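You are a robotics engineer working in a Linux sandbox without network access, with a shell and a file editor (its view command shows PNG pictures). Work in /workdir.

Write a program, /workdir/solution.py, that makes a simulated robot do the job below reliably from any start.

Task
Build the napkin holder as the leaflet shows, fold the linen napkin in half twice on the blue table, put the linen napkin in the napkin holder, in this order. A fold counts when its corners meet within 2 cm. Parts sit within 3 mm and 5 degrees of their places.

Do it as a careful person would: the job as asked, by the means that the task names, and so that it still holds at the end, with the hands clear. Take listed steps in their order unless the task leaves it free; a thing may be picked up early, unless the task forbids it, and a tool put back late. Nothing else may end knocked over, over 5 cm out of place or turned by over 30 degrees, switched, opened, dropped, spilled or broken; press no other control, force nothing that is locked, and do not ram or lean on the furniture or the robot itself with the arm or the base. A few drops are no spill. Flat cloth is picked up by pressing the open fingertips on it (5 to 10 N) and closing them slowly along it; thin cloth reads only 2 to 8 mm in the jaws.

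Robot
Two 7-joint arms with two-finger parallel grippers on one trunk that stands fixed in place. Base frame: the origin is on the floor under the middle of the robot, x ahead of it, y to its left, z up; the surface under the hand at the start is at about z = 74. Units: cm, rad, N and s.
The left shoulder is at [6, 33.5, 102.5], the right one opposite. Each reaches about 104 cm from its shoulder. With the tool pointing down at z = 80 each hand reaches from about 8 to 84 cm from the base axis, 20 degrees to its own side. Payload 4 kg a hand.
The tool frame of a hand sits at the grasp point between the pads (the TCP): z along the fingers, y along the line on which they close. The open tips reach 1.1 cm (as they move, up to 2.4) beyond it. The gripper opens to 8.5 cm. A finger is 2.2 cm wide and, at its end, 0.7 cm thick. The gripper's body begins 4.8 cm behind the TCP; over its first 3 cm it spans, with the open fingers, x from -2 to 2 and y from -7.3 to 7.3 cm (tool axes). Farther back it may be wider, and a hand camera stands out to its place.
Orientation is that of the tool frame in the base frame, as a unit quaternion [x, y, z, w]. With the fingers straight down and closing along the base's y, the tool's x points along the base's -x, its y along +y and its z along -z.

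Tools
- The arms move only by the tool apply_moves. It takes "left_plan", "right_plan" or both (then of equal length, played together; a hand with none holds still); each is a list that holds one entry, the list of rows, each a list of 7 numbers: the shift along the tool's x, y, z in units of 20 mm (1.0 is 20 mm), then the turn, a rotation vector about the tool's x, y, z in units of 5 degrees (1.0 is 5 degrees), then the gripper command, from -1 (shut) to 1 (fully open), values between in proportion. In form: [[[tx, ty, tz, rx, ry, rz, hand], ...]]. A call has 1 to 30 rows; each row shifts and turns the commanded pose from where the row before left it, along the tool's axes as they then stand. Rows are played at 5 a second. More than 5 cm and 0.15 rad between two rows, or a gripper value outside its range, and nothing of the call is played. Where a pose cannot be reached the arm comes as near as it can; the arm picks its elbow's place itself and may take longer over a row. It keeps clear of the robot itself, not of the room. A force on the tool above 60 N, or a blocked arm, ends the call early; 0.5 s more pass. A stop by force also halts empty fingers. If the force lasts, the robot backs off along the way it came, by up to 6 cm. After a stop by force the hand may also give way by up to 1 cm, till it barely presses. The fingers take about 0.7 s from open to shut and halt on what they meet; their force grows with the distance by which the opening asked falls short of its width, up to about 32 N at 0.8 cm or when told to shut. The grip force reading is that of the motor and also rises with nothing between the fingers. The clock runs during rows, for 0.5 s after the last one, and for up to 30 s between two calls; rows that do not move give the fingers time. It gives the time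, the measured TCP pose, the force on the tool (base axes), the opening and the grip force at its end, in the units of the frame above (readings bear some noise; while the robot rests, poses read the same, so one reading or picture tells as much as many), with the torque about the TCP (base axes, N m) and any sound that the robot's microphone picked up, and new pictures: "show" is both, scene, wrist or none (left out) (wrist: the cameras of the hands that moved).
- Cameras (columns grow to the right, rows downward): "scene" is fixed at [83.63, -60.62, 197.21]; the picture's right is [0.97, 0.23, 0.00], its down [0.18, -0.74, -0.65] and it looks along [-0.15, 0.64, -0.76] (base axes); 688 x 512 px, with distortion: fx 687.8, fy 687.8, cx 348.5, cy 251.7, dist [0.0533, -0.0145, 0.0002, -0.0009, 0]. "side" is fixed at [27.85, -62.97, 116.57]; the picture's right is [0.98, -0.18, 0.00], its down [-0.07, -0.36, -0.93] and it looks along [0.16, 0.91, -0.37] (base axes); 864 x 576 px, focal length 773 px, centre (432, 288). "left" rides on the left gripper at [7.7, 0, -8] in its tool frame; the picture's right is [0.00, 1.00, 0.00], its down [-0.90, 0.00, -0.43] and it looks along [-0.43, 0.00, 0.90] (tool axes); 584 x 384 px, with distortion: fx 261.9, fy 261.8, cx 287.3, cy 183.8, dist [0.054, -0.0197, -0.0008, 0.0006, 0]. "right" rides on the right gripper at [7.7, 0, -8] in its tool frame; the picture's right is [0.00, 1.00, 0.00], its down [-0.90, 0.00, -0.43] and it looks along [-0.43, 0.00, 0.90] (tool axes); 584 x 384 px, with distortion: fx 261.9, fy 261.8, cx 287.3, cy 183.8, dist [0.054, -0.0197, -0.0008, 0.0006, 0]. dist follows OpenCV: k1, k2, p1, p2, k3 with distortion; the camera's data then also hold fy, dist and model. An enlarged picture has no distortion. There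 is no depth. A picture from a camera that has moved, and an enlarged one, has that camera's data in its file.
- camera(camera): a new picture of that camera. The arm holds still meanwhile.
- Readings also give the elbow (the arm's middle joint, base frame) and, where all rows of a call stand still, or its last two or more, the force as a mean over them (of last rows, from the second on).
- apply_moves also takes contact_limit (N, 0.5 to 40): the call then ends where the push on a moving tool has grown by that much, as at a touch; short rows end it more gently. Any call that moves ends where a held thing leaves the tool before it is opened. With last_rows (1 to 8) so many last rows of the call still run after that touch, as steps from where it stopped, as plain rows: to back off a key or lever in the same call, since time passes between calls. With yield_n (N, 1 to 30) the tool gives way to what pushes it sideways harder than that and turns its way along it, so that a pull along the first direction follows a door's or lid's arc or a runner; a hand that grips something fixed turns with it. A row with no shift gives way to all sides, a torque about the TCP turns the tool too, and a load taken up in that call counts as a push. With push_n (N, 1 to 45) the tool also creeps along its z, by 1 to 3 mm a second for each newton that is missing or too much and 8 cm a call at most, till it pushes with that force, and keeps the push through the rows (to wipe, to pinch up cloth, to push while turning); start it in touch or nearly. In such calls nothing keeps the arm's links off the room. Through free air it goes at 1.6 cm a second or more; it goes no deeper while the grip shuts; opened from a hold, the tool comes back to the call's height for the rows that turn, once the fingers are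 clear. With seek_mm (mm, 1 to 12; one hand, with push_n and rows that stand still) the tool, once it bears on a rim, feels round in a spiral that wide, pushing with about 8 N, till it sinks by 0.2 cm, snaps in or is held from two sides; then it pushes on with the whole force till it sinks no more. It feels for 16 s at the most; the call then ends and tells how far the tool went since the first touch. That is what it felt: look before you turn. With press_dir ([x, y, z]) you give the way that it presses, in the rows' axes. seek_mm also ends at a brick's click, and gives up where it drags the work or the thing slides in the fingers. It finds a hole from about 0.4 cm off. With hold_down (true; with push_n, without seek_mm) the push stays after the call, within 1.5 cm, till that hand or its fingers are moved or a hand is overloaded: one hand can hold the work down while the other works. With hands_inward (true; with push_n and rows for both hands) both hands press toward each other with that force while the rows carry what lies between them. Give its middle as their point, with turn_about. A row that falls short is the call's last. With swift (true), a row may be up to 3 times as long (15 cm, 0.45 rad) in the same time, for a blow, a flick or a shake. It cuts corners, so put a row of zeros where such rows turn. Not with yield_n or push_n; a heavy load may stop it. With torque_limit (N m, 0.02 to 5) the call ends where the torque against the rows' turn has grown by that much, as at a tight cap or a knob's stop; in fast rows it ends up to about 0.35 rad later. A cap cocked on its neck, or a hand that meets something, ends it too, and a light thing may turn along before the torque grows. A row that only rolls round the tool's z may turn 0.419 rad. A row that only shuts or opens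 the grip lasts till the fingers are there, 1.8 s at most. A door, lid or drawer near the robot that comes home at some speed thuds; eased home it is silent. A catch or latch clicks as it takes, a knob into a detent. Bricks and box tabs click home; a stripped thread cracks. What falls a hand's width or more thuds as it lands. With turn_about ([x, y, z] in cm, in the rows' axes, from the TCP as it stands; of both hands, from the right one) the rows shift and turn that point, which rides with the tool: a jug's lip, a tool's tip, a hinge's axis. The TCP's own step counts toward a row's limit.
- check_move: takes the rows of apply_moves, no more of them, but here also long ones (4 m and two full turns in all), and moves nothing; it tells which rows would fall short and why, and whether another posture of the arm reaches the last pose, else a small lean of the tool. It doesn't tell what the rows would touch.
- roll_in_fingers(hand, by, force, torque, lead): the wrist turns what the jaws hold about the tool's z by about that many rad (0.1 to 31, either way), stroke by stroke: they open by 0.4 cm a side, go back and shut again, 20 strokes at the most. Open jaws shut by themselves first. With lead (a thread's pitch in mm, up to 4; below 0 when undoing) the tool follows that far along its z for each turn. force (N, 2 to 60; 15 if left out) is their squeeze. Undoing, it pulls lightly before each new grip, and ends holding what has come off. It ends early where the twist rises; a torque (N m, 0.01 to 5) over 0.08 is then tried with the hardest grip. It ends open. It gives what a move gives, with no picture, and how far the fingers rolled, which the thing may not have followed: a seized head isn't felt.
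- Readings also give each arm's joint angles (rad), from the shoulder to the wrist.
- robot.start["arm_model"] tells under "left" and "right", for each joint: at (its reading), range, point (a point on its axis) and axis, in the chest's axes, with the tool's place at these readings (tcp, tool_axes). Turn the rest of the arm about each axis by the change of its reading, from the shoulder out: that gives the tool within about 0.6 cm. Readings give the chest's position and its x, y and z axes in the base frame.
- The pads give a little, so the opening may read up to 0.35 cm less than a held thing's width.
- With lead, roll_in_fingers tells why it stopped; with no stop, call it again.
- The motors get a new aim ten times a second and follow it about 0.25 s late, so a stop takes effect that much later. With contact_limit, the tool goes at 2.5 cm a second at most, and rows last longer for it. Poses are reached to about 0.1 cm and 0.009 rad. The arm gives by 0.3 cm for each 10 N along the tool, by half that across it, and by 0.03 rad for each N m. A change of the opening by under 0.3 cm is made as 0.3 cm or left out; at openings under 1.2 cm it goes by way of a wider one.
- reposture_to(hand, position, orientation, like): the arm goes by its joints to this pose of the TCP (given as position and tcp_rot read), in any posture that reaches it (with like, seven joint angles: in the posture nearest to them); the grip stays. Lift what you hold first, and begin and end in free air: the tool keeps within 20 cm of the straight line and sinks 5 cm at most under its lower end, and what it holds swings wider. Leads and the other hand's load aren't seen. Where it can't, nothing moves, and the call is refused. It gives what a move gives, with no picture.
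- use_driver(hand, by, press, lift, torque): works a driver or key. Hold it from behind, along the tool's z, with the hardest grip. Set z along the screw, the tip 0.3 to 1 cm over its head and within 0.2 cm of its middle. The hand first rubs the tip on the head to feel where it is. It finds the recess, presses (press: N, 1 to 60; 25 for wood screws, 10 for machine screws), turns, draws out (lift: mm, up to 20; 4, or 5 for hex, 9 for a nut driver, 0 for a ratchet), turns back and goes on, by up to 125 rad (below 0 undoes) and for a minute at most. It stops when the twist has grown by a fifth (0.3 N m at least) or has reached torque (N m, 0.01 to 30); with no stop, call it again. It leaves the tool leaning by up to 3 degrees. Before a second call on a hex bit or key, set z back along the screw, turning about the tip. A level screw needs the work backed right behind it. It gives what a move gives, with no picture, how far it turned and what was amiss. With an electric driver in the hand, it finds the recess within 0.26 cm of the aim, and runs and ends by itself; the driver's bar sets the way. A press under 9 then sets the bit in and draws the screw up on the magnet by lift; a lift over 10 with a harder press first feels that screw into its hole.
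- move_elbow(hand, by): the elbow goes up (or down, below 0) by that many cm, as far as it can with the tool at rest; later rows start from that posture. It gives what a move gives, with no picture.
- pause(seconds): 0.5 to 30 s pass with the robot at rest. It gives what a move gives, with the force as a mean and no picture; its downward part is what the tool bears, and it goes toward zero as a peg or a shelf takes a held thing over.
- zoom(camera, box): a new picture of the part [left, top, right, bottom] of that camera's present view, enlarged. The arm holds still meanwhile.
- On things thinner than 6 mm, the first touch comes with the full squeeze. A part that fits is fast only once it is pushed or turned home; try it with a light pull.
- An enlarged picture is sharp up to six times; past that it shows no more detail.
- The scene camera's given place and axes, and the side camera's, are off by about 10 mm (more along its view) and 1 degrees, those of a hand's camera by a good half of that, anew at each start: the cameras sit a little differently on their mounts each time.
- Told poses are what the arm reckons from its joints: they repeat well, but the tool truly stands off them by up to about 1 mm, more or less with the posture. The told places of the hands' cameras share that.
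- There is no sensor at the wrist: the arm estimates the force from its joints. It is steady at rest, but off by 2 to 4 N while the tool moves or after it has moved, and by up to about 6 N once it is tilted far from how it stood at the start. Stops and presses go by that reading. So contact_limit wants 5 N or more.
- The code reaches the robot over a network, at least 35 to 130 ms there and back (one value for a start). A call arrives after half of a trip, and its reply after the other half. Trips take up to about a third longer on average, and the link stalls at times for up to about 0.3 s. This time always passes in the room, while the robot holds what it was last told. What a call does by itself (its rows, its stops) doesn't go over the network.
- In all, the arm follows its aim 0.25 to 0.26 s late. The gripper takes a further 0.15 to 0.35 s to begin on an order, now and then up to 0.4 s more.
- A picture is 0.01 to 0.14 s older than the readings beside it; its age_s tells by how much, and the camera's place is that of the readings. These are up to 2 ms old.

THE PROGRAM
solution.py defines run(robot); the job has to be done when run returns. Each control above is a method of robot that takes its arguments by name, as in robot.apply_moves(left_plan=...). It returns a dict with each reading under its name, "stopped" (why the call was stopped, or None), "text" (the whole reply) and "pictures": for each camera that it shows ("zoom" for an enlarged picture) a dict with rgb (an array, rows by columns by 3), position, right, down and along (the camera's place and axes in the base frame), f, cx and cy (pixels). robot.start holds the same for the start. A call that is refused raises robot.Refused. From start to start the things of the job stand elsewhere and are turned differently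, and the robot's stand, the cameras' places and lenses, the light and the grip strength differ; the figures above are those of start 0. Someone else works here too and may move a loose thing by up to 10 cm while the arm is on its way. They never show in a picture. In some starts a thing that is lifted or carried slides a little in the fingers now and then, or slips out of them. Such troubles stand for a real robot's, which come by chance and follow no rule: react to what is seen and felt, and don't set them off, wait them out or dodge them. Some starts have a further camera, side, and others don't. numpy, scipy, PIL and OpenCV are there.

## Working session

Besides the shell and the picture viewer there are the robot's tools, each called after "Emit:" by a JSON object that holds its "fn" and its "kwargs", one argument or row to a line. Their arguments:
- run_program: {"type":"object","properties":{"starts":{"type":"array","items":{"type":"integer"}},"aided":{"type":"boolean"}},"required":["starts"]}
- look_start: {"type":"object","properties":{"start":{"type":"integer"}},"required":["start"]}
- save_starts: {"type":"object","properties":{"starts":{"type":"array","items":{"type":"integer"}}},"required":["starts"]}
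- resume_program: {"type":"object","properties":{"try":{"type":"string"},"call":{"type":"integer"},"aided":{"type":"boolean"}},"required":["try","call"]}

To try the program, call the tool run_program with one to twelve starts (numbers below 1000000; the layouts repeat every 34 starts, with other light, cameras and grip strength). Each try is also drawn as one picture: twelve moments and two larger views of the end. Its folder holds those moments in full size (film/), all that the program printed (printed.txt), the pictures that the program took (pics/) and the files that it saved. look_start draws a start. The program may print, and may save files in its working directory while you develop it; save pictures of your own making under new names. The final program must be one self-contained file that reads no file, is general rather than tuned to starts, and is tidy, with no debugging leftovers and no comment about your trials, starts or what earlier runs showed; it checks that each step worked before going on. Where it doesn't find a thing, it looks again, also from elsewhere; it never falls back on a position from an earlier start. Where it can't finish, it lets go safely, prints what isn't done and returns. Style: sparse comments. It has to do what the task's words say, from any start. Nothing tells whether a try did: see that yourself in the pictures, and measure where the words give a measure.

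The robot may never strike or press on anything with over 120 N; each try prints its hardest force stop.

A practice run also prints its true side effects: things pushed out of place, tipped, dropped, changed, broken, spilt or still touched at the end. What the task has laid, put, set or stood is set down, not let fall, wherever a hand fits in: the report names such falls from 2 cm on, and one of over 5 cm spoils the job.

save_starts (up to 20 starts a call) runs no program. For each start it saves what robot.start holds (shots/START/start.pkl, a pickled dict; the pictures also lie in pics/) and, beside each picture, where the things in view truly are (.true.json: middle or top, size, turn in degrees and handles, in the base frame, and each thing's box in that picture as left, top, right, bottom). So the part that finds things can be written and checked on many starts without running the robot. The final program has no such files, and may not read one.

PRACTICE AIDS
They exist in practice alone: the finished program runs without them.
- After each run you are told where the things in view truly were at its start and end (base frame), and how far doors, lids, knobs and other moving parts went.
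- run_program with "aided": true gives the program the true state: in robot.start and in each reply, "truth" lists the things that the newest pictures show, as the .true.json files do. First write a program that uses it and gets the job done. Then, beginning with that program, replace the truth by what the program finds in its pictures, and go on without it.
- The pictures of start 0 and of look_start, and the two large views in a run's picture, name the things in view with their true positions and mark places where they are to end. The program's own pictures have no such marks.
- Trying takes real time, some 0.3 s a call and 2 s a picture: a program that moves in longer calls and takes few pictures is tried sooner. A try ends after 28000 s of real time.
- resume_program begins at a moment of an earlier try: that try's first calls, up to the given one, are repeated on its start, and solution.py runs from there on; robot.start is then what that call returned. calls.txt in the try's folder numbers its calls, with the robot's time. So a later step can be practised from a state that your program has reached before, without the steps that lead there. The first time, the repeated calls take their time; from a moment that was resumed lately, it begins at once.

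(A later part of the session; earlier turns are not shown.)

View /workdir/v/m.png

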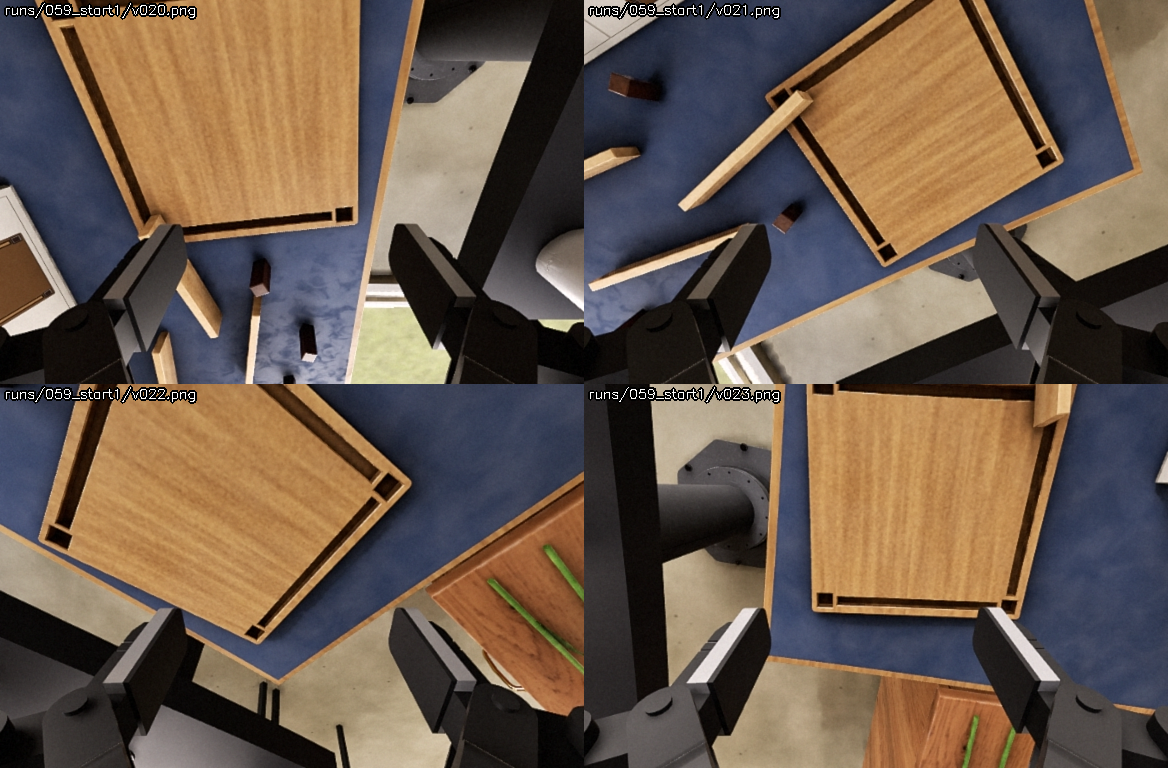

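```bash
cd /workdir; wc -l src/*.py; cat mk.sh; cat src/base.py
```

```text
  204 src/base.py
  471 src/build.py
  121 src/cloth.py
  103 src/dbg.py
  486 src/fold.py
  240 src/parts.py
   43 src/stray.py
  106 src/vision.py
 1774 total
cat src/base.py src/vision.py src/parts.py src/stray.py src/build.py src/cloth.py src/fold.py src/dbg.py "$@" > solution.py; python3 -m py_compile solution.py
import itertools
import math
import time

import cv2
import numpy as np
from scipy import ndimage, optimize
from scipy.spatial.transform import Rotation as Rot

UP = np.array([0.0, 0.0, 1.0])
QUARTER, WRIST = math.pi / 2, 31.0


class Trouble(Exception):
    pass


def unit(v):
    v = np.asarray(v, float)
    return v / (np.linalg.norm(v) + 1e-12)


def dist(a, b):
    return float(np.linalg.norm(np.asarray(a, float) - np.asarray(b, float)))


def wrap(a, period=2 * math.pi):
    return (a + period / 2) % period - period / 2


def heading(a):
    return np.array([math.cos(a), math.sin(a)])


def angle_of(v):
    return math.atan2(v[1], v[0])


def perp(v):
    return np.array([-v[1], v[0]])


def spun(v, a):
    return np.asarray(v) * math.cos(a) + perp(v) * math.sin(a)


def at(xy, z):
    return np.array([xy[0], xy[1], z], float)


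def turn(axis, a):
    return Rot.from_rotvec(unit(axis) * a).as_matrix()


def rotvec(R):
    return Rot.from_matrix(R).as_rotvec()


def down(yaw, tilt=(0.0, 0.0)):
    """Fingers down with the camera looking along yaw; tilt (rad, level vector) swings the tips that way."""
    return Rot.from_rotvec([tilt[1], -tilt[0], 0]).as_matrix() @ turn(UP, yaw) @ np.diag([-1.0, 1.0, -1.0])


def split(R):
    """The yaw and tilt of tool axes."""
    tilt = unit(R[:2, 2]) * math.acos(np.clip(-R[2, 2], -1, 1))
    return angle_of(-(down(0, tilt) @ np.diag([-1.0, 1.0, -1.0])).T @ R[:, 0]), tilt


def tip_reach(width):
    """How far the fingertips stand beyond the TCP at this opening."""
    return math.sqrt(5.715 ** 2 - (width / 2 - 0.49) ** 2) - 3.25


class Leg:
    def __init__(self, p, shift, yaw, change, tilt, bend, level):
        self.p, self.shift, self.yaw, self.change, self.tilt, self.bend, self.level = p, shift, yaw, change, tilt, bend, level
        self.length, self.angle = np.linalg.norm(shift), abs(change) + np.linalg.norm(bend)

    def pose(self, t):
        lean = self.tilt + self.bend * t
        if self.level:
            lean = (1 - t) * spun(self.tilt, self.change * t) + t * spun(self.tilt + self.bend, self.change * (t - 1))
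        return self.p + self.shift * t, down(self.yaw + self.change * t, lean)


class Arm:
    def __init__(self, rig, name):
        self.rig, self.name = rig, name
        self.width = 8.5
        self.shoulder = np.array([6.0, 33.5 if name == "left" else -33.5, 102.5])
        self.roll_sign = -1 if name == "left" else 1
        self.fix = np.zeros(6)

    def read(self, key):
        return self.rig.last[f"{self.name}_{key}"]

    p = property(lambda self: np.array(self.read("position"), float))
    R = property(lambda self: Rot.from_quat(self.read("tcp_rot")).as_matrix())
    q = property(lambda self: np.array(self.read("joint angles"), float))
    force = property(lambda self: np.array(self.read("ft_force"), float))
    opening = property(lambda self: float(self.read("gripper_width")))

    def rows(self, poses):
        p, R, out = self.p, self.R, []
        for pn, Rn, w in poses:
            out.append([*map(float, R.T @ (pn - p) / 2), *map(float, rotvec(R.T @ Rn) / math.radians(5)),
                        float(np.clip(w / 4.25 - 1, -1, 1))])
            p, R = pn, Rn
        return out

    def bearing(self, p):
        return angle_of(np.asarray(p)[:2] - self.shoulder[:2])

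    def plane(self, p, R):
        """The direction from the shoulder to the wrist."""
        return self.bearing(p - WRIST * R[:, 2])

    def wrist_room(self, p, R):
        """How far the wrist's roll stays from its stop, which lies where the camera faces the shoulder."""
        return abs(wrap(split(R)[0] - self.plane(p, R)))

    def stretch(self, p, R):
        """How far the wrist would stand beyond its reach."""
        return dist(p - WRIST * R[:, 2], self.shoulder) - 71

    def bend(self, p, R):
        """How far the wrist would be bent, with the elbow up."""
        d = p - WRIST * R[:, 2] - self.shoulder
        length = np.linalg.norm(d)
        rise = math.asin(d[2] / length) - math.acos(np.clip((length ** 2 - 782) / (62.9 * length), -1, 1))
        return math.acos(at(unit(d[:2]) * math.cos(rise), math.sin(rise)) @ R[:, 2])

    def look(self):
        return View(self.rig.call("camera", camera=self.name)["pictures"][self.name], self.fix, self.opening)

    def unwound(self, p, R):
        return self.plane(p, R) + (split(R)[0] - self.plane(p, R)) % (2 * math.pi) - 2 * math.pi

    def legs(self, goals, level=False):
        """Straight legs through the goals, rolling the way the wrist can; level keeps a held thing level."""
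        p, R, out = self.p, self.R, []
        yaw, tilt = split(R)
        mid = self.plane(p, R) - math.pi + self.q[6] * self.roll_sign
        yaw = mid + wrap(yaw - mid)
        for pn, Rn in goals:
            pn, Rn = (p if pn is None else np.asarray(pn, float)), (R if Rn is None else Rn)
            change, bend = self.unwound(pn, Rn) - yaw, split(Rn)[1] - tilt
            if abs(wrap(change)) < 0.05 and dist(p, pn) < 12:
                change = wrap(change)
            out.append(Leg(p, pn - p, yaw, change, tilt, bend, level))
            p, R, yaw, tilt = pn, Rn, yaw + change, tilt + bend
        return out

    def go(self, p=None, R=None, width=None, step=4.5, spin=0.14, **kw):
        if width is not None:
            self.width = width
        return self.via([(p, R)], step, spin, **kw)

    def via(self, goals, step=4.5, spin=0.14, level=False, **kw):
        return self.rig.move({self: goals}, step, spin, level, **kw)

    def push(self, force, rows=4, **kw):
        return self.rig.play({self: [(self.p, self.R, self.width)] * rows}, push_n=force, press_dir=[*map(float, -self.R[2])], **kw)

    def grip(self, width, rows=1, **kw):
        widths = np.linspace(self.width, width, rows + 1)[1:]
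        return self.rig.play({self: [(self.p, self.R, w) for w in widths]}, **kw)


class Rig:
    def __init__(self, robot):
        self.robot = robot
        self.last = dict(robot.start)
        self.left, self.right = Arm(self, "left"), Arm(self, "right")

    def call(self, name, **kw):
        reply = getattr(self.robot, name)(**kw)
        self.last.update(reply)
        return reply

    def move(self, goals, step=4.5, spin=0.14, level=False, **kw):
        """Moves one or both hands through their goals, in step with each other."""
        paths = {arm: [] for arm in goals}
        for k, legs in enumerate(zip(*(arm.legs(g, level) for arm, g in goals.items()))):
            if k == 0 or any(leg.length > 0.2 or leg.angle > 0.002 for leg in legs):
                n = max(1, math.ceil(max(max(leg.length / step, leg.angle / spin) for leg in legs)))
                for arm, leg in zip(goals, legs):
                    paths[arm] += [(*leg.pose(t), arm.width) for t in np.arange(1, n + 1) / n]
        return self.play(paths, **kw)

    def play(self, paths, **kw):
        """Plays pose lists for one or both arms; gives the reason for a stop, if any."""
        n = max(map(len, paths.values()))
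        paths = {a: ps + [ps[-1]] * (n - len(ps)) for a, ps in paths.items()}
        size = math.ceil(n / math.ceil(n / 30))
        for k in range(0, n, size):
            plans = {f"{a.name}_plan": [a.rows(ps[k:k + size])] for a, ps in paths.items()}
            reply = self.call("apply_moves", **plans, **kw)
            for a, ps in paths.items():
                a.width = ps[k:k + size][-1][2]
            if reply["stopped"]:
                return reply["stopped"]
        return None
```

```bash
cd /workdir; cat src/build.py
```

```text
def hand_points(p, R, width, dense=False):
    """Points on the fingers, the gripper's body, the camera and the wrist."""
    y, tip = width / 2, tip_reach(width)
    half = [(x, y + dy, tip - dz) for x in (-1.1, 0, 1.1) for dy, dz in ((0, 0), (0.7, 0), (0.9, 1.5), (1.2, 3.2))]
    half += [(x, b, z) for x in (-2, 2) for b, z in ((y + 3.6, tip - 5), (6.3 + width / 8.5, -5.5), (6.3 + width / 8.5, -7.8))]
    half += [(10.5, 3, -7), (10.5, 3, -12), (5, 3, -6.5)] + [(x, b, z) for x, b in ((6, 0), (4, 4), (0, 6), (-4, 4), (-6, 0)) for z in (-14, -22)]
    if dense:
        half += [(x, b, z) for x in (-2, 2) for b in (1, 2.5, 4, 5.5) for z in (-4, -5.5, -7, -8.5)]
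        half += [(x, b, z) for x, b in ((-4, 0), (-3.5, 2), (-2.5, 4)) for z in np.arange(-18, -9, 1.5)]
    return p + np.array(half + [(x, -b, z) for x, b, z in half]) @ R.T


class Builder:
    """Puts the slats and posts into the base with the left hand."""

    def __init__(self, rig):
        self.rig, self.arm = rig, rig.left
        self.base = self.room = self.held = self.origin = self.open = None
        self.loose, self.filled = [], []
        self.chance = np.random.default_rng(0)

    def free_sockets(self, size):
        return [s for s in (GROOVES if size is SLAT else HOLES) if s not in self.filled]

    def seat(self, socket):
        size, sunk = (POST, 1.2) if all(socket) else (SLAT, 0.9)
        centre = self.base.points(at(socket, (BASE[2] + size[2]) / 2 - sunk))
        return Box(size, centre, self.base.axes @ turn(UP, 0 if socket[1] else math.pi / 2))

    def seated(self):
        return [self.seat(s) for s in self.filled]

    def view_from(self, arm, p, yaw, tilt=(0, 0)):
        rise = [(at(arm.p, 92), None)] if arm.p[2] < 90 else []
        arm.width = 8.5 if arm.p[2] >= 90 else arm.width
        arm.via(rise + [(p, down(yaw, tilt))])
        return arm.look()

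    def circle(self, arm, centre, yaws):
        """Views of the base from different sides, heights and leans."""
        plan = zip(yaws, (96, 101, 95, 99), (6, -6, 7, -7), (0.0, -0.25, 0.1, -0.15))
        return [self.view_from(arm, at(centre + perp(heading(yaw)) * side - heading(yaw) * lean * 20, z), yaw, heading(yaw) * lean) for yaw, z, side, lean in plan]

    def survey(self):
        stations = [((50, 26, 102), -4.7), ((56, 45, 104), -3.1), ((48, 72, 102), -1.5), ((42, 58, 102), -0.1), ((44, 38, 102), -0.7)]
        if dist(self.arm.p, stations[0][0]) > dist(self.arm.p, stations[-2][0]):
            stations.reverse()
        return [self.view_from(self.arm, p, yaw) for p, yaw in stations]

    def get_bearings(self):
        left, right = self.rig.left, self.rig.right
        first = [right.look()]
        for p, yaw in (((40, 10, 108), -0.1), ((50, -2, 108), -4.4), (None, None)):
            self.base = spot_base(first)
            if self.base or p is None:
                break
            first.append(self.view_from(right, p, yaw))
        if not self.base:
            raise Trouble("the holder's base was not found")
        centre = self.base.centre[:2]
        theirs = first + self.circle(right, centre, (-0.2, -1.4, -2.5, -3.4))
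        right.go((26, -34, 108), down(-2.5))
        survey = self.survey()
        ours = self.circle(left, centre, (-4.7, -3.6, -2.4, -1.4))
        self.base, fixes, share = calibrate([ours + survey, theirs], spot_base(ours[-2:] + theirs[-2:]) or self.base)
        dbg('cal', self, share, fixes)
        if share < 0.6:
            raise Trouble("the cameras could not be checked against the base")
        left.fix, right.fix = fixes
        self.room = Room(survey + ours + theirs)
        self.find_parts(survey)

    def find_parts(self, views):
        grid = self.room.grid
        allowed = self.room.top & ~grid.fill(self.base.footprint(), 0.3)
        blue = np.any([(m < -0.5) & ok for m, ok in (grid.seen(v, v.thing, TABLE) for v in views)], 0)
        self.loose, self.open = [], grid.depth(allowed & blue)
        for size in (SLAT, POST):
            if self.free_sockets(size):
                for box in spot_parts(grid, views, allowed, size, np.eye(3))[:len(self.free_sockets(size))]:
                    self.loose.append(box)
                    allowed &= ~grid.fill(box.footprint(), 0.8)
        dbg('parts', self)

    def find_base(self, views):
        before, rough = self.base, spot_base(views)
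        if rough:
            self.base = rough.shifted((0, 0, wrap(rough.yaw - before.yaw, QUARTER) - (rough.yaw - before.yaw)))
            if self.refit_base(views, (10, 5, 3, 2)):
                return True
        self.base = before
        return self.refit_base(views)

    def refit_base(self, views, spans=(5, 3, 2)):
        hidden = self.seated() + ([self.held_box()] if self.held else [])
        sockets = self.free_sockets(SLAT) + self.free_sockets(POST)
        base, share = fit(self.base.shifted, np.array([1, 1, 0.05]), lambda b, span: base_edges(views, b, span, sockets, hidden), spans)
        dbg('base', self, base, share)
        if share > 0.6:
            self.base = base
        return share > 0.6

    def held_box(self, held=None):
        held, p, R = held or self.held, self.arm.p, self.arm.R
        return Box(held.size, p + R @ held.centre, R @ held.axes)

    @staticmethod
    def tool_for(held, box):
        R = box.axes @ held.axes.T
        return box.centre - R @ held.centre, R

    def cost(self, held, box, width, others, least=-0.35):
        """How awkward it is to hold the box there with this grasp; infinite where it cannot be done."""
        p, R = self.tool_for(held, box)
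        stretch, room = self.arm.stretch(p + 4 * UP, R), self.arm.wrist_room(p, R)
        points = hand_points(p, R, width)
        body = points[np.linalg.norm(points - p, axis=1) > 7]
        gap = min([self.room.leaflet_gap(points).min() - 1, body[:, 2].min() - TABLE - 1.5] + [o.gap(points).min() for o in others])
        bend = max(self.arm.bend(q, R) for q in (p + UP * 6, p - R[:, 2] * 7))
        if not -44 < stretch < 0.5 or room < 0.4 or gap < least or bend > 1.97 or p[0] - WRIST * R[0, 2] < 13:
            return math.inf
        return max(0, stretch + 2) * 0.4 + 4 * max(0, 0.5 - gap) + 2 * max(0, 0.8 - room)

    def goals(self, held):
        """The seats that this grasp can fill, with their cost."""
        out, turns = [], 2 if held.size is SLAT else 4
        for socket in self.free_sockets(held.size):
            for k in range(turns):
                goal = self.seat(socket).shifted((0, 0, 2 * math.pi * k / turns))
                out.append((self.cost(held, Box(goal.size, goal.centre + UP * 0.8, goal.axes), goal.size[1] + 0.8, self.seated()), socket, goal))
        return [g for g in out if g[0] < math.inf]

    def plan(self, parts):
        """The part and the grasp that are easiest to take and to put in."""
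        options = []
        for part in parts:
            slat = part.size is SLAT
            others = [o for o in self.loose if o is not part] + self.seated() + [self.base]
            for shift in (2.0, 3.5, 5.0, 6.5) if slat else (0.0,):
                for lean in (0, 0.15, -0.15, 0.3, -0.3, 0.45, -0.45):
                    R = down(math.pi, (lean, 0))
                    p = np.array([shift, 0, part.size[2] / 2 - 1.55]) - R[:, 2] * tip_reach(part.size[1])
                    held = Box(part.size, -R.T @ p, R.T)
                    goals = self.goals(held)
                    for k in range(0, 4, 2 if slat else 1):
                        box = part.shifted((0, 0, k * math.pi / 2))
                        take = self.cost(held, box, part.size[1] + 1.6, others) + 3 * abs(lean) + 0.1 * shift
                        roll = self.arm.unwound(*self.tool_for(held, box))
                        for put, socket, goal in goals:
                            swing = abs(self.arm.unwound(*self.tool_for(held, goal)) - roll)
                            options.append((take + put + 0.1 * swing, part, box, held))
        best = min(options, key=lambda o: o[0], default=(math.inf,))
        return best[1:] if best[0] < math.inf else None

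    def travel(self, p, R):
        """Goes over everything on the table, and turns only well away from the leaflet."""
        arm, z = self.arm, max(p[2], 86)
        limit = self.room.foot[0] - (14 if self.held and self.held.size is SLAT else 4)
        start, end = (np.array([min(q[0], limit), q[1], z]) for q in (arm.p, p))
        return arm.via([(at(arm.p, max(arm.p[2], z)), None), (start, None), (end, R), (at(p, z), R), (p, R)], level=True)

    def arrive(self, p, R):
        for _ in range(3):
            self.arm.go(p, R, step=2.5)
            if dist(self.arm.p, p) < 0.07 and np.linalg.norm(rotvec(self.arm.R.T @ R)) < 0.008:
                break

    def take(self, part, box, held):
        arm, width = self.arm, part.size[1]
        others = [o for o in self.loose if o is not part]
        p, R = self.tool_for(held, box)
        arm.width = width + 3
        self.travel(p + UP * 6.5, R)
        for _ in range(2):
            found, share = settle([arm.look()], box, (12, 6, 3, 2), others)
            dbg('part', self, found, share)
            if share < 0.6:
                return False
            shift, box = dist(found.centre, box.centre), found
            p, R = self.tool_for(held, box)
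            if shift < 0.6:
                break
            arm.go(p + UP * 6.5, R)
        arm.go(p + UP * 2.2, R, width=width + 1.6)
        if arm.go(p, R, step=0.6, contact_limit=8):
            arm.go(p + UP * 8)
            return False
        arm.grip(0)
        self.loose.remove(part)
        if abs(arm.opening - width) > 0.3:
            arm.grip(width + 1.6)
            arm.go(p + UP * 8)
            return False
        R = arm.R
        self.held = Box(part.size, R.T @ (box.centre - arm.p), R.T @ box.axes)
        self.origin = box
        arm.go(arm.p + UP * 7.5, step=2.5)
        dbg('lifted', self)
        return True

    def holding(self):
        if self.held and abs(self.arm.opening - self.held.size[1]) > 0.35:
            self.held = None
        return self.held is not None

    def put_in(self):
        arm = self.arm
        for _ in range(3):
            goals = self.goals(self.held) if self.holding() else []
            if not goals:
                return False
            roll = arm.unwound(arm.p, arm.R)
            _, socket, goal = min(goals, key=lambda g: g[0] + 0.1 * abs(arm.unwound(*self.tool_for(self.held, g[2])) - roll))
            p, R = self.tool_for(self.held, goal)
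            aside = at(unit(self.base.centre[:2] - goal.centre[:2]) * 4 + unit(R[:2, 0]) * 3, 0) if goal.size is SLAT else 0
            self.travel(p + UP * 7 + aside, R)
            if not self.holding():
                return False
            yaw = goal.yaw - self.base.yaw
            if self.refit_base([arm.look()]):
                goal = self.seat(socket)
                return self.insert(socket, goal.shifted((0, 0, self.base.yaw + yaw - goal.yaw)))
            arm.go(at(self.base.centre * 0.6 + arm.p * 0.4, 102))
            self.find_base([arm.look()])
        return False

    def insert(self, socket, goal):
        arm = self.arm
        p, R = self.tool_for(self.held, goal)
        sunk = BASE_TOP - goal.centre[2] + goal.size[2] / 2
        arm.go(p + UP * 7, R)
        self.arrive(p + UP * 3.2, R)
        dbg('hover', self, goal)
        if not self.holding():
            return False
        arm.via([(p + UP * (sunk + 0.3), R)] + [(p + UP * z, R) for z in np.arange(sunk + 0.1, -0.2, -0.21)], step=0.45, contact_limit=12)
        dbg('seek', self, goal)
        if arm.p[2] - p[2] > sunk - 0.35 and self.holding():
            arm.push(10, seek_mm=3.5)
            dbg('seek', self, goal)
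        if arm.p[2] - p[2] > sunk - 0.3 or not self.holding():
            arm.go(p + UP * 7, step=2)
            return False
        return self.press_home(socket, self.held_box(), goal)

    def press_home(self, socket, part, goal):
        """Lets go, and presses with the shut fingertips, whose height then tells whether the part is home."""
        arm, R = self.arm, self.arm.R
        arm.go(arm.p + UP * 0.1, width=goal.size[1] + 0.9)
        self.held = None
        lowest = R[:, 2] * tip_reach(0) + R[:, 0] * np.clip(-R[2, 0] * 8, -0.9, 0.9)
        p = at(part.centre, goal.centre[2] + goal.size[2] / 2) - lowest
        arm.via([(arm.p + UP * 3.2, None), (p + UP * 2.2, R)])
        arm.go(p + UP * 1.4, R, width=0)
        arm.go(p - UP * 0.9, R, step=0.3, contact_limit=7)
        arm.push(20)
        proud = arm.p[2] - p[2]
        dbg('press', self, goal, proud)
        arm.go(arm.p + UP * 5)
        if abs(proud) < 0.3:
            self.filled.append(socket)
        return abs(proud) < 0.3

    def set_down(self, box):
        arm = self.arm
        p, R = self.tool_for(self.held, box)
        self.travel(p + UP * 7.5, R)
        arm.go(p + UP * 3, R)
        arm.go(p - UP * 0.6, R, step=0.4, contact_limit=9)
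        arm.grip(box.size[1] + 1.6, rows=3)
        self.held = None
        arm.go(arm.p + UP * 7)
        self.loose.append(box)

    def slide_base(self, offset, moves):
        """Pushes on the base's left side with the open fingertips, this far from its middle, through these level moves."""
        arm, base = self.arm, self.base
        skew = wrap(base.yaw, QUARTER)
        R, out = down(skew - QUARTER), at(heading(skew + QUARTER), 0)
        p = at(base.centre[:2] + heading(skew) * offset, TABLE + 0.6 + tip_reach(8.5)) + out * (BASE[1] / 2 + 1.2)
        held = Box(BASE, R.T @ (base.centre - p), R.T @ base.axes)
        arm.width = 8.5
        self.travel(p + out * 2.3 + UP * 8, R)
        arm.go(p + out * 2.3, R, step=2)
        arm.via([(p, R)] + [self.tool_for(held, base.shifted(move)) for move in moves], step=0.8, spin=0.04)
        dbg('pushed', self, offset, moves[-1], arm.force)
        arm.via([(arm.p + (0, 1.5, z), None) for z in (0, 12)])
        for yaw in (-1.6, -2.6, -0.9):
            if self.find_base([self.view_from(arm, at(base.centre[:2] + moves[-1][:2], 102), yaw)]):
                return
        raise Trouble("the holder was not found again")

    def make_room(self):
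        """Sets the holder square at the table's right edge, so that the right hand can work beside it."""
        for _ in range(3):
            skew, corners = wrap(self.base.yaw, QUARTER), self.base.footprint()
            room = corners[:, 1].min() - self.room.right - 0.8
            shift = min(corners[:, 1].max() - 17, room)
            if abs(skew) > 0.17 and room > -2:
                lever = heading(skew) * math.copysign(9.4, skew)
                self.slide_base(math.copysign(7.5, skew), [at(spun(lever, a) - lever, a) for a in -skew * np.linspace(0.2, 1, 5)])
            elif shift > 1.5:
                self.slide_base(0, [np.array([0, -shift, -skew * min(1, shift / 4)])])
            else:
                return

    def build(self):
        self.get_bearings()
        for _ in range(22):
            size = SLAT if self.free_sockets(SLAT) else POST
            if not self.free_sockets(size):
                return
            plan = self.plan([b for b in self.loose if b.size is size])
            taken = plan and self.take(*plan)
            if not (taken and self.put_in()):
                dbg('failed', self)
                if self.holding():
                    self.set_down(self.origin)
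                self.recover(size, plan[0] if plan and not taken else None)
        raise Trouble("the holder is not complete")

    def recover(self, size, missed):
        """Looks at everything again, and brings out a part that has fallen, stands awkwardly or is hidden."""
        views = self.survey() + self.circle(self.arm, self.base.centre[:2], (-4.7, -3.6, -2.4, -1.4))
        self.find_base(views[-4:])
        self.find_parts(views)
        ours, known = [b for b in self.loose if b.size is size], self.loose + self.seated()
        stray = spot_stray(self.room, views, size, self.base, known) if len(ours) < len(self.free_sockets(size)) else None
        awkward = [b for b in ours if missed and dist(b.centre, missed.centre) < 1] if self.plan(ours) else ours
        if stray:
            Rescuer(self).rescue(stray, views)
        elif awkward:
            self.loose.remove(awkward[0])
            Rescuer(self).rescue(awkward[0], views)
        elif not ours:
            Folder(self.rig, self.room, self.base, known).move_aside()
            self.find_parts(self.survey())


def grip_height(height, lean):
    """Where a fingertip that leans by this much takes a thing of this height."""
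    return max(min(height - 1.55, 0.7 * height), 0.25 + 1.1 * math.sin(lean))


class Rescuer:
    """Stands a fallen part up on a free spot of the table, a quarter turn at a time; a slat goes by way of its end."""

    def __init__(self, builder):
        self.builder, self.arm, self.room = builder, builder.arm, builder.room
        self.others = builder.loose + builder.seated() + [builder.base]

    def grasps(self, box, tip_over):
        """The cost, the grasp, the opening and the part's axes afterwards for the best way to take it at each lean."""
        best, height = {}, box.size[box.up]
        for across, along in itertools.permutations({0, 1, 2} - {box.up}):
            width, length = box.size[across], box.size[along]
            if width > 5 or tip_over and length < 3:
                continue
            leans = (0, 0.3) if not tip_over else (0.67, 0.8, 0.9) if box.size is POST else (1.1, 1.25) if height > 20 else (0.35, 0.5)
            for sense, flip, lean, lift, play in itertools.product((1, -1), (0, math.pi), leans, (0, 0.4), (3.6, 2.4, 1.2)):
                way = box.axes[:, along] * sense
                R = down(angle_of(way) + flip, way[:2] * lean)
                axes = turn(np.cross(UP, way), QUARTER * tip_over) @ box.axes
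                for shift in [length / 2 - grip_height(length, QUARTER - lean)] if tip_over else (0, length / 7, length / 3.5):
                    p = box.centre + way * shift + UP * (grip_height(height, lean) + lift - height / 2) - R[:, 2] * tip_reach(width)
                    held = Box(box.size, R.T @ (box.centre - p), R.T @ box.axes)
                    cost = self.builder.cost(held, box, width + play, self.others, 0.15) + 3 * lift - 0.5 * play + 0.2 * width
                    # A little chance keeps a grasp that failed from being chosen again and again.
                    cost += self.builder.chance.uniform(0, 0.8) + (0 if tip_over else 2 * lean + 3 * shift / length)
                    if cost < best.get((flip, lean), [math.inf])[0]:
                        best[flip, lean] = cost, held, width + play, axes
        return list(best.values())

    def plan(self, box, tip_over):
        """A grasp and a free spot from which the part can be taken again."""
        builder, grid, options = self.builder, self.room.grid, []
        spots = grid.xy[::15, ::15].reshape(-1, 2)
        spots = spots[(spots[:, 0] < self.room.foot[0] - 11) & (np.abs(np.linalg.norm(spots - self.arm.shoulder[:2], axis=1) - 45) < 13)]
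        for take, held, opening, axes in self.grasps(box, tip_over):
            for xy, yaw in itertools.product(spots[np.argsort(-grid.value(builder.open, spots))[:20]], np.arange(18) * math.pi / 9):
                goal = Box(box.size, at(xy, 0), turn(UP, yaw) @ axes).resting(TABLE)
                space = grid.value(builder.open, goal.spine()).min()
                if space > 2.5:
                    cost = take + builder.cost(held, goal, opening, self.others) + 0.5 * max(0, 8 - space) + 0.02 * dist(xy, box.centre[:2])
                    options.append((cost, held, opening, goal))
        for cost, held, opening, goal in sorted(options, key=lambda o: o[0])[:60]:
            if cost < math.inf and (builder.plan([goal.upright()]) if goal.up == 2 else len(self.grasps(goal, True)) > 1):
                return held, opening, goal
        return None

    def rise(self, z):
        self.arm.via([(self.arm.p + UP * 6, None)] * bool(self.builder.held) + [within(self.arm, at(self.arm.p, z), down(split(self.arm.R)[0]))], level=True)

    def ferry(self, p, R, z):
        """Travels high, and with the hand upright meanwhile."""
        self.rise(max(z, self.arm.p[2]))
        self.builder.travel(*within(self.arm, at(p, z), down(split(R)[0])))
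        self.arm.via([(p, R)], 3, level=True)

    def move(self, box, tip_over, held, opening, goal):
        """Takes the part and sets it down at the goal; tells whether that worked, or gives None if the fingers did not get around it."""
        builder, arm = self.builder, self.arm
        p, R = builder.tool_for(held, box)
        z = 103 if tip_over and box.size is SLAT else 92
        dbg('shift', builder, tip_over, box.centre, goal.centre, opening, split(R), split(builder.tool_for(held, goal)[1]))
        arm.width = opening
        self.ferry(p - R[:, 2] * 7, R, z)
        arm.go(p - R[:, 2] * 3.5, R)
        if arm.go(p, R, step=0.6, contact_limit=8):
            arm.go(arm.p + UP * 0.2)
        done = None
        if dist(arm.p, p) < (0.4 if tip_over else 0.8):
            arm.grip(0, rows=5)
            arm.grip(0)
            dbg('lifted', builder)
            width = arm.opening
            if width > 0.8:
                builder.held = Box(box.size, R.T @ (box.centre - arm.p), R.T @ box.axes)
                p, R = builder.tool_for(builder.held, goal)
                self.ferry(p + UP * 5, R, z)
                arm.go(p + UP * (1 if tip_over else 2.5), R, step=2)
                arm.go(p - UP * 1.5, R, step=0.3, contact_limit=8)
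                done = abs(arm.opening - np.abs(held.axes[1]) @ box.size) < 0.35
            dbg('lifted', builder)
            builder.held = None
            arm.grip(min(max(width, 1.2) + 2, opening), rows=6)
        arm.go(arm.p - arm.R[:, 2] * 7, step=2)
        self.rise(z)
        return done

    def nudge(self, box):
        """Drags a hemmed-in part into the open, with the shut fingertips on its top."""
        arm, room = self.arm, self.room
        walls = [o for o in self.others if o.corners()[:, 2].max() > box.corners()[:, 2].min() + 0.8]

        def space(shift):
            moved = box.spine() + at(shift, 0)
            gaps = [o.gap(moved - at(shift, 0) * t).min() for o in walls for t in (0, 0.5)]
            return np.sum(np.minimum(gaps, 4)) + 9 * room.grid.value(room.top, moved).min() - 0.1 * dist(moved[7, :2], (room.near + 18, 35))
        shift = at(max((heading(a) * 4 for a in np.arange(16) * math.pi / 8), key=space), 0)
        spot = at(box.centre + shift * 0.06, box.centre[2] + box.size[box.up] / 2)
        along = angle_of(box.spine()[-1] - box.centre)
        poses = [pinch_pose(arm, spot, along + flip, 0) for flip in (0, math.pi)]
        p, R = max(poses, key=lambda pose: arm.wrist_room(*pose))
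        dbg('nudge', self.builder, box.centre, shift)
        arm.width = 0
        self.ferry(p + UP * 5, R, 90)
        arm.go(p + UP * 1.2, R)
        arm.go(p - UP, R, step=0.3, contact_limit=6)
        arm.rig.play({arm: [(arm.p + shift * t, R, 0) for t in np.r_[0, 0, np.linspace(0, 1, 12)]]}, push_n=6, press_dir=[*map(float, -R[2])])
        arm.go(arm.p + UP * 6)

    def rescue(self, box, views):
        bottom = box.centre[2] - box.size[box.up] / 2
        on_table = bottom < TABLE + 0.5 and all(o.gap(box.resting(TABLE).spine()).min() > 0.5 for o in self.others)
        box = box.resting(TABLE if on_table else BASE_TOP if abs(bottom - BASE_TOP) < 0.5 else max(bottom, TABLE))
        if on_table and box.up != 2:
            box = settle(views, box, (3, 2), self.others[:-1])[0]
        for _ in range(2):
            plan = on_table and box.up != 2 and self.plan(box, True)
            tip_over, plan = bool(plan), plan or self.plan(box, False)
            done = self.move(box, tip_over, *plan) if plan else None
            if done is None and box.size[box.up] < 5:
                self.nudge(box)
            if done and plan[-1].up == 2:
                self.builder.loose.append(plan[-1].upright())
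            if not (done and tip_over and plan[-1].up == 0):
                return
            box = plan[-1]
```

```bash
cd /workdir; cat src/stray.py; cat src/dbg.py; cat exp.py
```

```text
def contrast(view, size, wood):
    """From -1 to 1: slats are paler than their ground; posts are darker than the base, and neither blue nor yellow."""
    level = view.rgb[..., 1:].mean(2).astype(np.uint8)
    ground = cv2.medianBlur(level, 81) + 8.0
    if size is SLAT:
        return np.clip(np.log((level + 8.0) / ground) / 0.25, -1, 1).astype(np.float32)
    dark = (0.75 - level / np.maximum(ground, wood)) / 0.1
    return np.clip(np.min([dark, view.thing, (0.64 - view.warm) / 0.08, (view.light - 35) / 20], 0), -0.3, 1).astype(np.float32)


def spot_stray(room, views, size, base, known):
    """A part of this size, other than the known ones, in any attitude on the table or the base; or None."""
    grid, found = room.grid, []
    wood = np.median([v.sample(v.rgb[..., 1:].mean(2), v.project(base.centre)) for v in views if v.sample(v.free, v.project(base.centre))])
    images = [contrast(v, size, wood) for v in views]
    for v, image in zip(views, images):
        for box in known:
            cv2.fillConvexPoly(image, cv2.convexHull(v.project(box.corners()).astype(np.int32)), 0)

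    def edges(box, span):
        return [Edges(v, box, box.outline(v, True), v.colour, span, 0.7, known) for v in views]
    allowed = room.top & (room.leaflet_gap(np.dstack([grid.xy, np.full(room.top.shape, TABLE)])) > 1.5) | grid.fill(base.footprint(), 1)
    floors = (TABLE, BASE_TOP, BASE_TOP + 1.4, BASE_TOP + 2.8) if size is SLAT else (TABLE, BASE_TOP)
    for floor, axes in itertools.product(floors, (np.eye(3), turn((1, 0, 0) if size is SLAT else (0, 1, 0), QUARTER))):
        extent = np.abs(axes) @ size
        layers = [grid.seen(v, image, floor + extent[2]) for v, image in zip(views, images)]
        top = sum(m * ok for m, ok in layers) / np.maximum(sum(ok for _, ok in layers), 2).astype(np.float32)
        score, angle = match(grid, top, extent[0], extent[1], 0.8, np.arange(0, math.pi, 0.1 if extent[0] < 10 else 0.04))
        score[~allowed] = 0
        for _ in range(2 if size is SLAT else 4):
            k = np.unravel_index(np.argmax(score), score.shape)
            if score[k] < 0.25:
                break
            rough = Box(size, at(grid.xy[k], floor + extent[2] / 2), turn(UP, angle[k]) @ axes)
            box, share = fit(rough.moved, np.array([1, 1, 0.4, 0.15, 0.15, 0.3]), edges, (6, 4, 3, 2, 2))
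            if all(np.median(o.gap(box.spine())) > 0.2 for o in known):
                found.append((share + 0.3 * min(score[k], 0.8) - 0.15 * max(0, TABLE - box.corners()[:, 2].min()), box, share, score[k], rough))
            score[grid.fill(rough.footprint(), 1.5)] = 0
    found.sort(key=lambda f: -f[0])
    dbg('strays', None, found)
    return found[0][1] if found and found[0][0] > 0.87 else None

import pickle, traceback
ORDER = []
T0 = time.time()
NAP = False
LOG = open('log.txt', 'w')
VIEWS = []
np.set_printoptions(precision=2, suppress=True, linewidth=200)
def log(*a):
    print(*a, file=LOG, flush=True)
def truth(rig, name):
    return [t for t in rig.last.get('truth', []) if t['name'] == name and 'centre' in t]
def nap(rig):
    t = truth(rig, 'linen napkin')
    return t[0] if t else None
def st(rig, tag, arms='L'):
    o = f"[{rig.last['t']:.0f}s c{rig.calls} v{len(VIEWS)-1}] {tag}"
    for a in (rig.left, rig.right):
        if a.name[0].upper() in arms:
            o += f" {a.name[0].upper()} p={a.p} F={a.force} w={a.opening} gf={a.read('grip_force')}"
    n = nap(rig)
    if n and NAP: o += f" nap={n['own_corners']} open={n['lies_open']} top={n['top_z']}"
    log(o)
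Rig.calls = 0
_call = Rig.call
def call(self, name, **kw):
    r = _call(self, name, **kw); self.calls += 1
    if 'short' in r['text'] or 'reach' in r['text']: log('   TEXT', ' | '.join(l for l in r['text'].split('\n') if 'short' in l or 'reach' in l)[:300], self.left.q, self.right.q, self.left.p, self.right.p, [x.name+':'+str(x.lineno) for x in traceback.extract_stack()[-6:-2]])
    if r.get('stopped') and ('force on the tool changed' not in r['stopped'] or 'contact_limit' not in kw): log('   STOP', r['stopped'][:200])
    if 'seek_mm' in kw: log('   SEEK', r['text'][:260].replace('\n', ' '))
    return r
Rig.call = call
_look = Arm.look
def look(self):
    v = _look(self); pic = dict(self.rig.last['pictures'][self.name]); pic['rgb'] = None
    VIEWS.append(dict(arm=self.name, pic=pic, opening=self.opening, p=self.p, R=self.R, fix=self.fix, truth=self.rig.last.get('truth'), call=self.rig.calls))
    cv2.imwrite(f'v{len(VIEWS)-1:03d}.png', v.rgb[..., ::-1])
    pickle.dump(VIEWS, open('views.pkl', 'wb'))
    return v
Arm.look = look
def err(rig, box):
    name, per = {21.2: ('side slat', 180), 2.0: ('corner post', 90), 27.8: ('napkin holder', 90)}[box.size[0]]
    T = truth(rig, name)
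    if not T: return f'at {box.centre}'
    t = min(T, key=lambda t: dist(t['centre'], box.centre))
    return f"err {box.centre - t['centre']} {wrap(math.degrees(box.yaw) - t['yaw'], per):.0f} tilt {t['tilt']}/{math.degrees(math.acos(min(1,abs(box.axes[2,2])))):.1f}"
def dbg(tag, self, *a):
    if tag == 'strays':
        for t, b, sh, sc, r in a[0][:3]: log(f'   stray {t:.2f} {sh:.2f} {sc:.2f}', b.centre, b.axes[2])
        return
    rig = self.rig
    if tag == 'go_on': return rig.last['t'] < LIMIT
    if tag == 'sweep':
        SWEEPS.append(SWEEPS.pop(0)); st(rig, f'sweep {SWEEPS[-1]}', ''); return SWEEPS[-1]
    if tag == 'cal': st(rig, f'cal {a[0]:.2f} {a[1][:, :3].ravel()} {err(rig, self.base)}', '')
    elif tag == 'parts':
        st(rig, 'parts ' + ' '.join(f'{b.size[0]}{b.centre}' for b in self.loose), '')
        T = {tuple(t['centre']): t for w in VIEWS[-9:] for t in w['truth'] or [] if t['name'] in ('side slat', 'corner post') and 'centre' in t}
        for t in T.values():
            if all(dist(t['centre'], b.centre) > 0.5 for b in self.loose + self.seated()): log('   TRUE', t['name'], t['centre'], t['yaw'], t['tilt'])
        VIEWS[-1]['state'] = dict(base=self.base.__dict__, known=[b.__dict__ for b in self.loose + self.seated()], filled=list(self.filled)); pickle.dump(VIEWS, open('views.pkl', 'wb'))
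    elif tag in ('base', 'part'): st(rig, f'{tag} {a[1]:.2f} {err(rig, a[0])}', '')
    elif tag == 'grasp':
        h = self.held_box(); VIEWS[-1]['held'] = (self.held.size, self.held.centre, self.held.axes)
        st(rig, f'{tag} {a[1]:.2f} {err(rig, a[0])} moved {a[0].centre - h.centre} {np.degrees(rotvec(h.axes.T @ a[0].axes))}', '')
    elif tag == 'hover': st(rig, f'hover {self.held_box().centre - a[0].centre} lean {np.linalg.norm(split(self.arm.R)[1]):.2f}')
    elif tag == 'seek': st(rig, f'seek {self.held_box().centre - a[0].centre}')
    elif tag == 'press': st(rig, f'press {a[1]:.2f}')
    elif tag == 'lifted': st(rig, tag)
    elif tag == 'seen':
        o = a[0]; M, n, l, w = o.frame(X); VIEWS[-1]['outline'] = o.points; pickle.dump(VIEWS, open('views.pkl', 'wb'))
        st(rig, f'seen area {o.area / SIDE ** 2:.3f} M {M} a {angle_of(n):.2f} size {l:.2f} {w:.2f} hidden {np.sum(~o.seen)} {K(rig)}', '')
    elif tag == 'pinched': st(rig, 'pinched ' + ' '.join(f'{arm.name[0]} {tip_of(arm)} lean {np.linalg.norm(split(R)[1]):.2f} F {arm.force[2]} w {arm.opening}' for arm, (p, R) in a[0].items()), '')
    elif tag in ('hung', 'in', 'end', 'got', 'combed'):
        if rig.last.get('truth') is not None: rig.left.look(); rig.right.look() if tag not in ('hung', 'combed') else 0
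        st(rig, f'{tag} w {rig.left.opening} {rig.right.opening} {K(rig)}' + (f' tip {tip_of(rig.right)}' if tag == 'got' else ''), '')
    elif tag == 'took':
        if rig.last.get('truth') is not None: rig.left.look()
        n = nap(rig); k = np.array(n['own_corners'])[ORDER] if n and ORDER else None
        st(rig, f"took w {rig.left.opening} {rig.right.opening} tips {tip_of(rig.left)} {tip_of(rig.right)} K {str(k.tolist()).replace(' ','') if k is not None else ''} top {n and n['top_z']}", '')
    elif tag == 'flat':
        n = nap(rig)
        if n:
            k = np.array(n['own_corners'])[:, :2]; ORDER[:] = [int(np.argmax(k @ w)) for w in ((-1, -1), (1, -1), (1, 1), (-1, 1))]
    elif tag == 'mishap': ORDER[:] = []; st(rig, f'mishap {a[0]} w {rig.left.opening} {rig.right.opening}', '')
    elif tag == 'lowest': st(rig, f'lowest {a[0]} {a[1]:.2f} {K(rig)}', '')
    else: st(rig, tag + ' ' + ' '.join(map(str, a)), '')
def K(rig):
    n = nap(rig)
    if not n: return ''
    k = np.array(n['own_corners']); d = sorted(dist(k[i], k[j]) for i in range(4) for j in range(i))
    if ORDER:
        k = k[ORDER]
        if d[-1] > 20: return f"F1 near {(k[0] - k[1]).round(1)} far {(k[3] - k[2]).round(1)} z {k[:, 2]}"
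        c = (k - k.mean(0)).round(1)
        return f"F2 max {d[-1]:.1f} x {c[:, 0]} y {c[:, 1]} z {k[:, 2]} top {n['top_z']}"
    return f"K {str(k.tolist()).replace(' ','')} pairs {d[0]:.1f} {d[1]:.1f} max {d[-1]:.1f} top {n['top_z']}"
_legs = Arm.legs
def legs(self, goals, level=False):
    out = _legs(self, goals, level)
    if self.opening < 1.1 and self.opening > 0.05 and max(abs(l.change) for l in out) > 3.3: log('   LONG ROLL', self.name, [round(l.change, 1) for l in out], [x.name+':'+str(x.lineno) for x in traceback.extract_stack()[-6:-2]])
    return out
Arm.legs = legs

RNG = None
DROPS = []
_travel = Builder.travel
def travel(self, p, R):
    caller = traceback.extract_stack()[-2].name
    if caller != 'put_in' or not DROPS or DROPS[0] != len(self.filled): return _travel(self, p, R)
    DROPS.pop(0); rig, arm = self.rig, self.arm; play = rig.play
    def cut(paths, **kw):
        ps = paths[arm]; near = [k for k, x in enumerate(ps) if dist(x[0][:2], self.base.centre[:2]) < 21]
        k = int(RNG.choice(near if RNG.random() < 0.5 and near else len(ps)))
        ps = ps[:k] + [(a, b, self.held.size[1] + 1.6) for a, b, _ in (ps[k:] + [ps[-1]] * 4)[:4]]
        log('DROP', self.held.size[0], k, len(paths[arm]), ps[-1][0]); return play({arm: ps}, **kw)
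    rig.play = cut; _travel(self, p, R); del rig.play
    arm.grip(0)
Builder.travel = travel
def run(robot):
    global RNG
    rig = Rig(robot); RNG = np.random.default_rng(int(time.time() * 1000) % 100000)
    DROPS[:] = sorted([*RNG.choice(3, 2, replace=False), 3 + RNG.choice(4)]); log('drops', DROPS, time.ctime())
    _go = Builder.recover
    def recover(self, *a):
        if rig.last['t'] > 620: raise Trouble('time')
        _go(self, *a)
    Builder.recover = recover
    try:
        b = Builder(rig); b.build()
    except Exception: log(traceback.format_exc())
    log('DONE', rig.last['t'], time.ctime())
```

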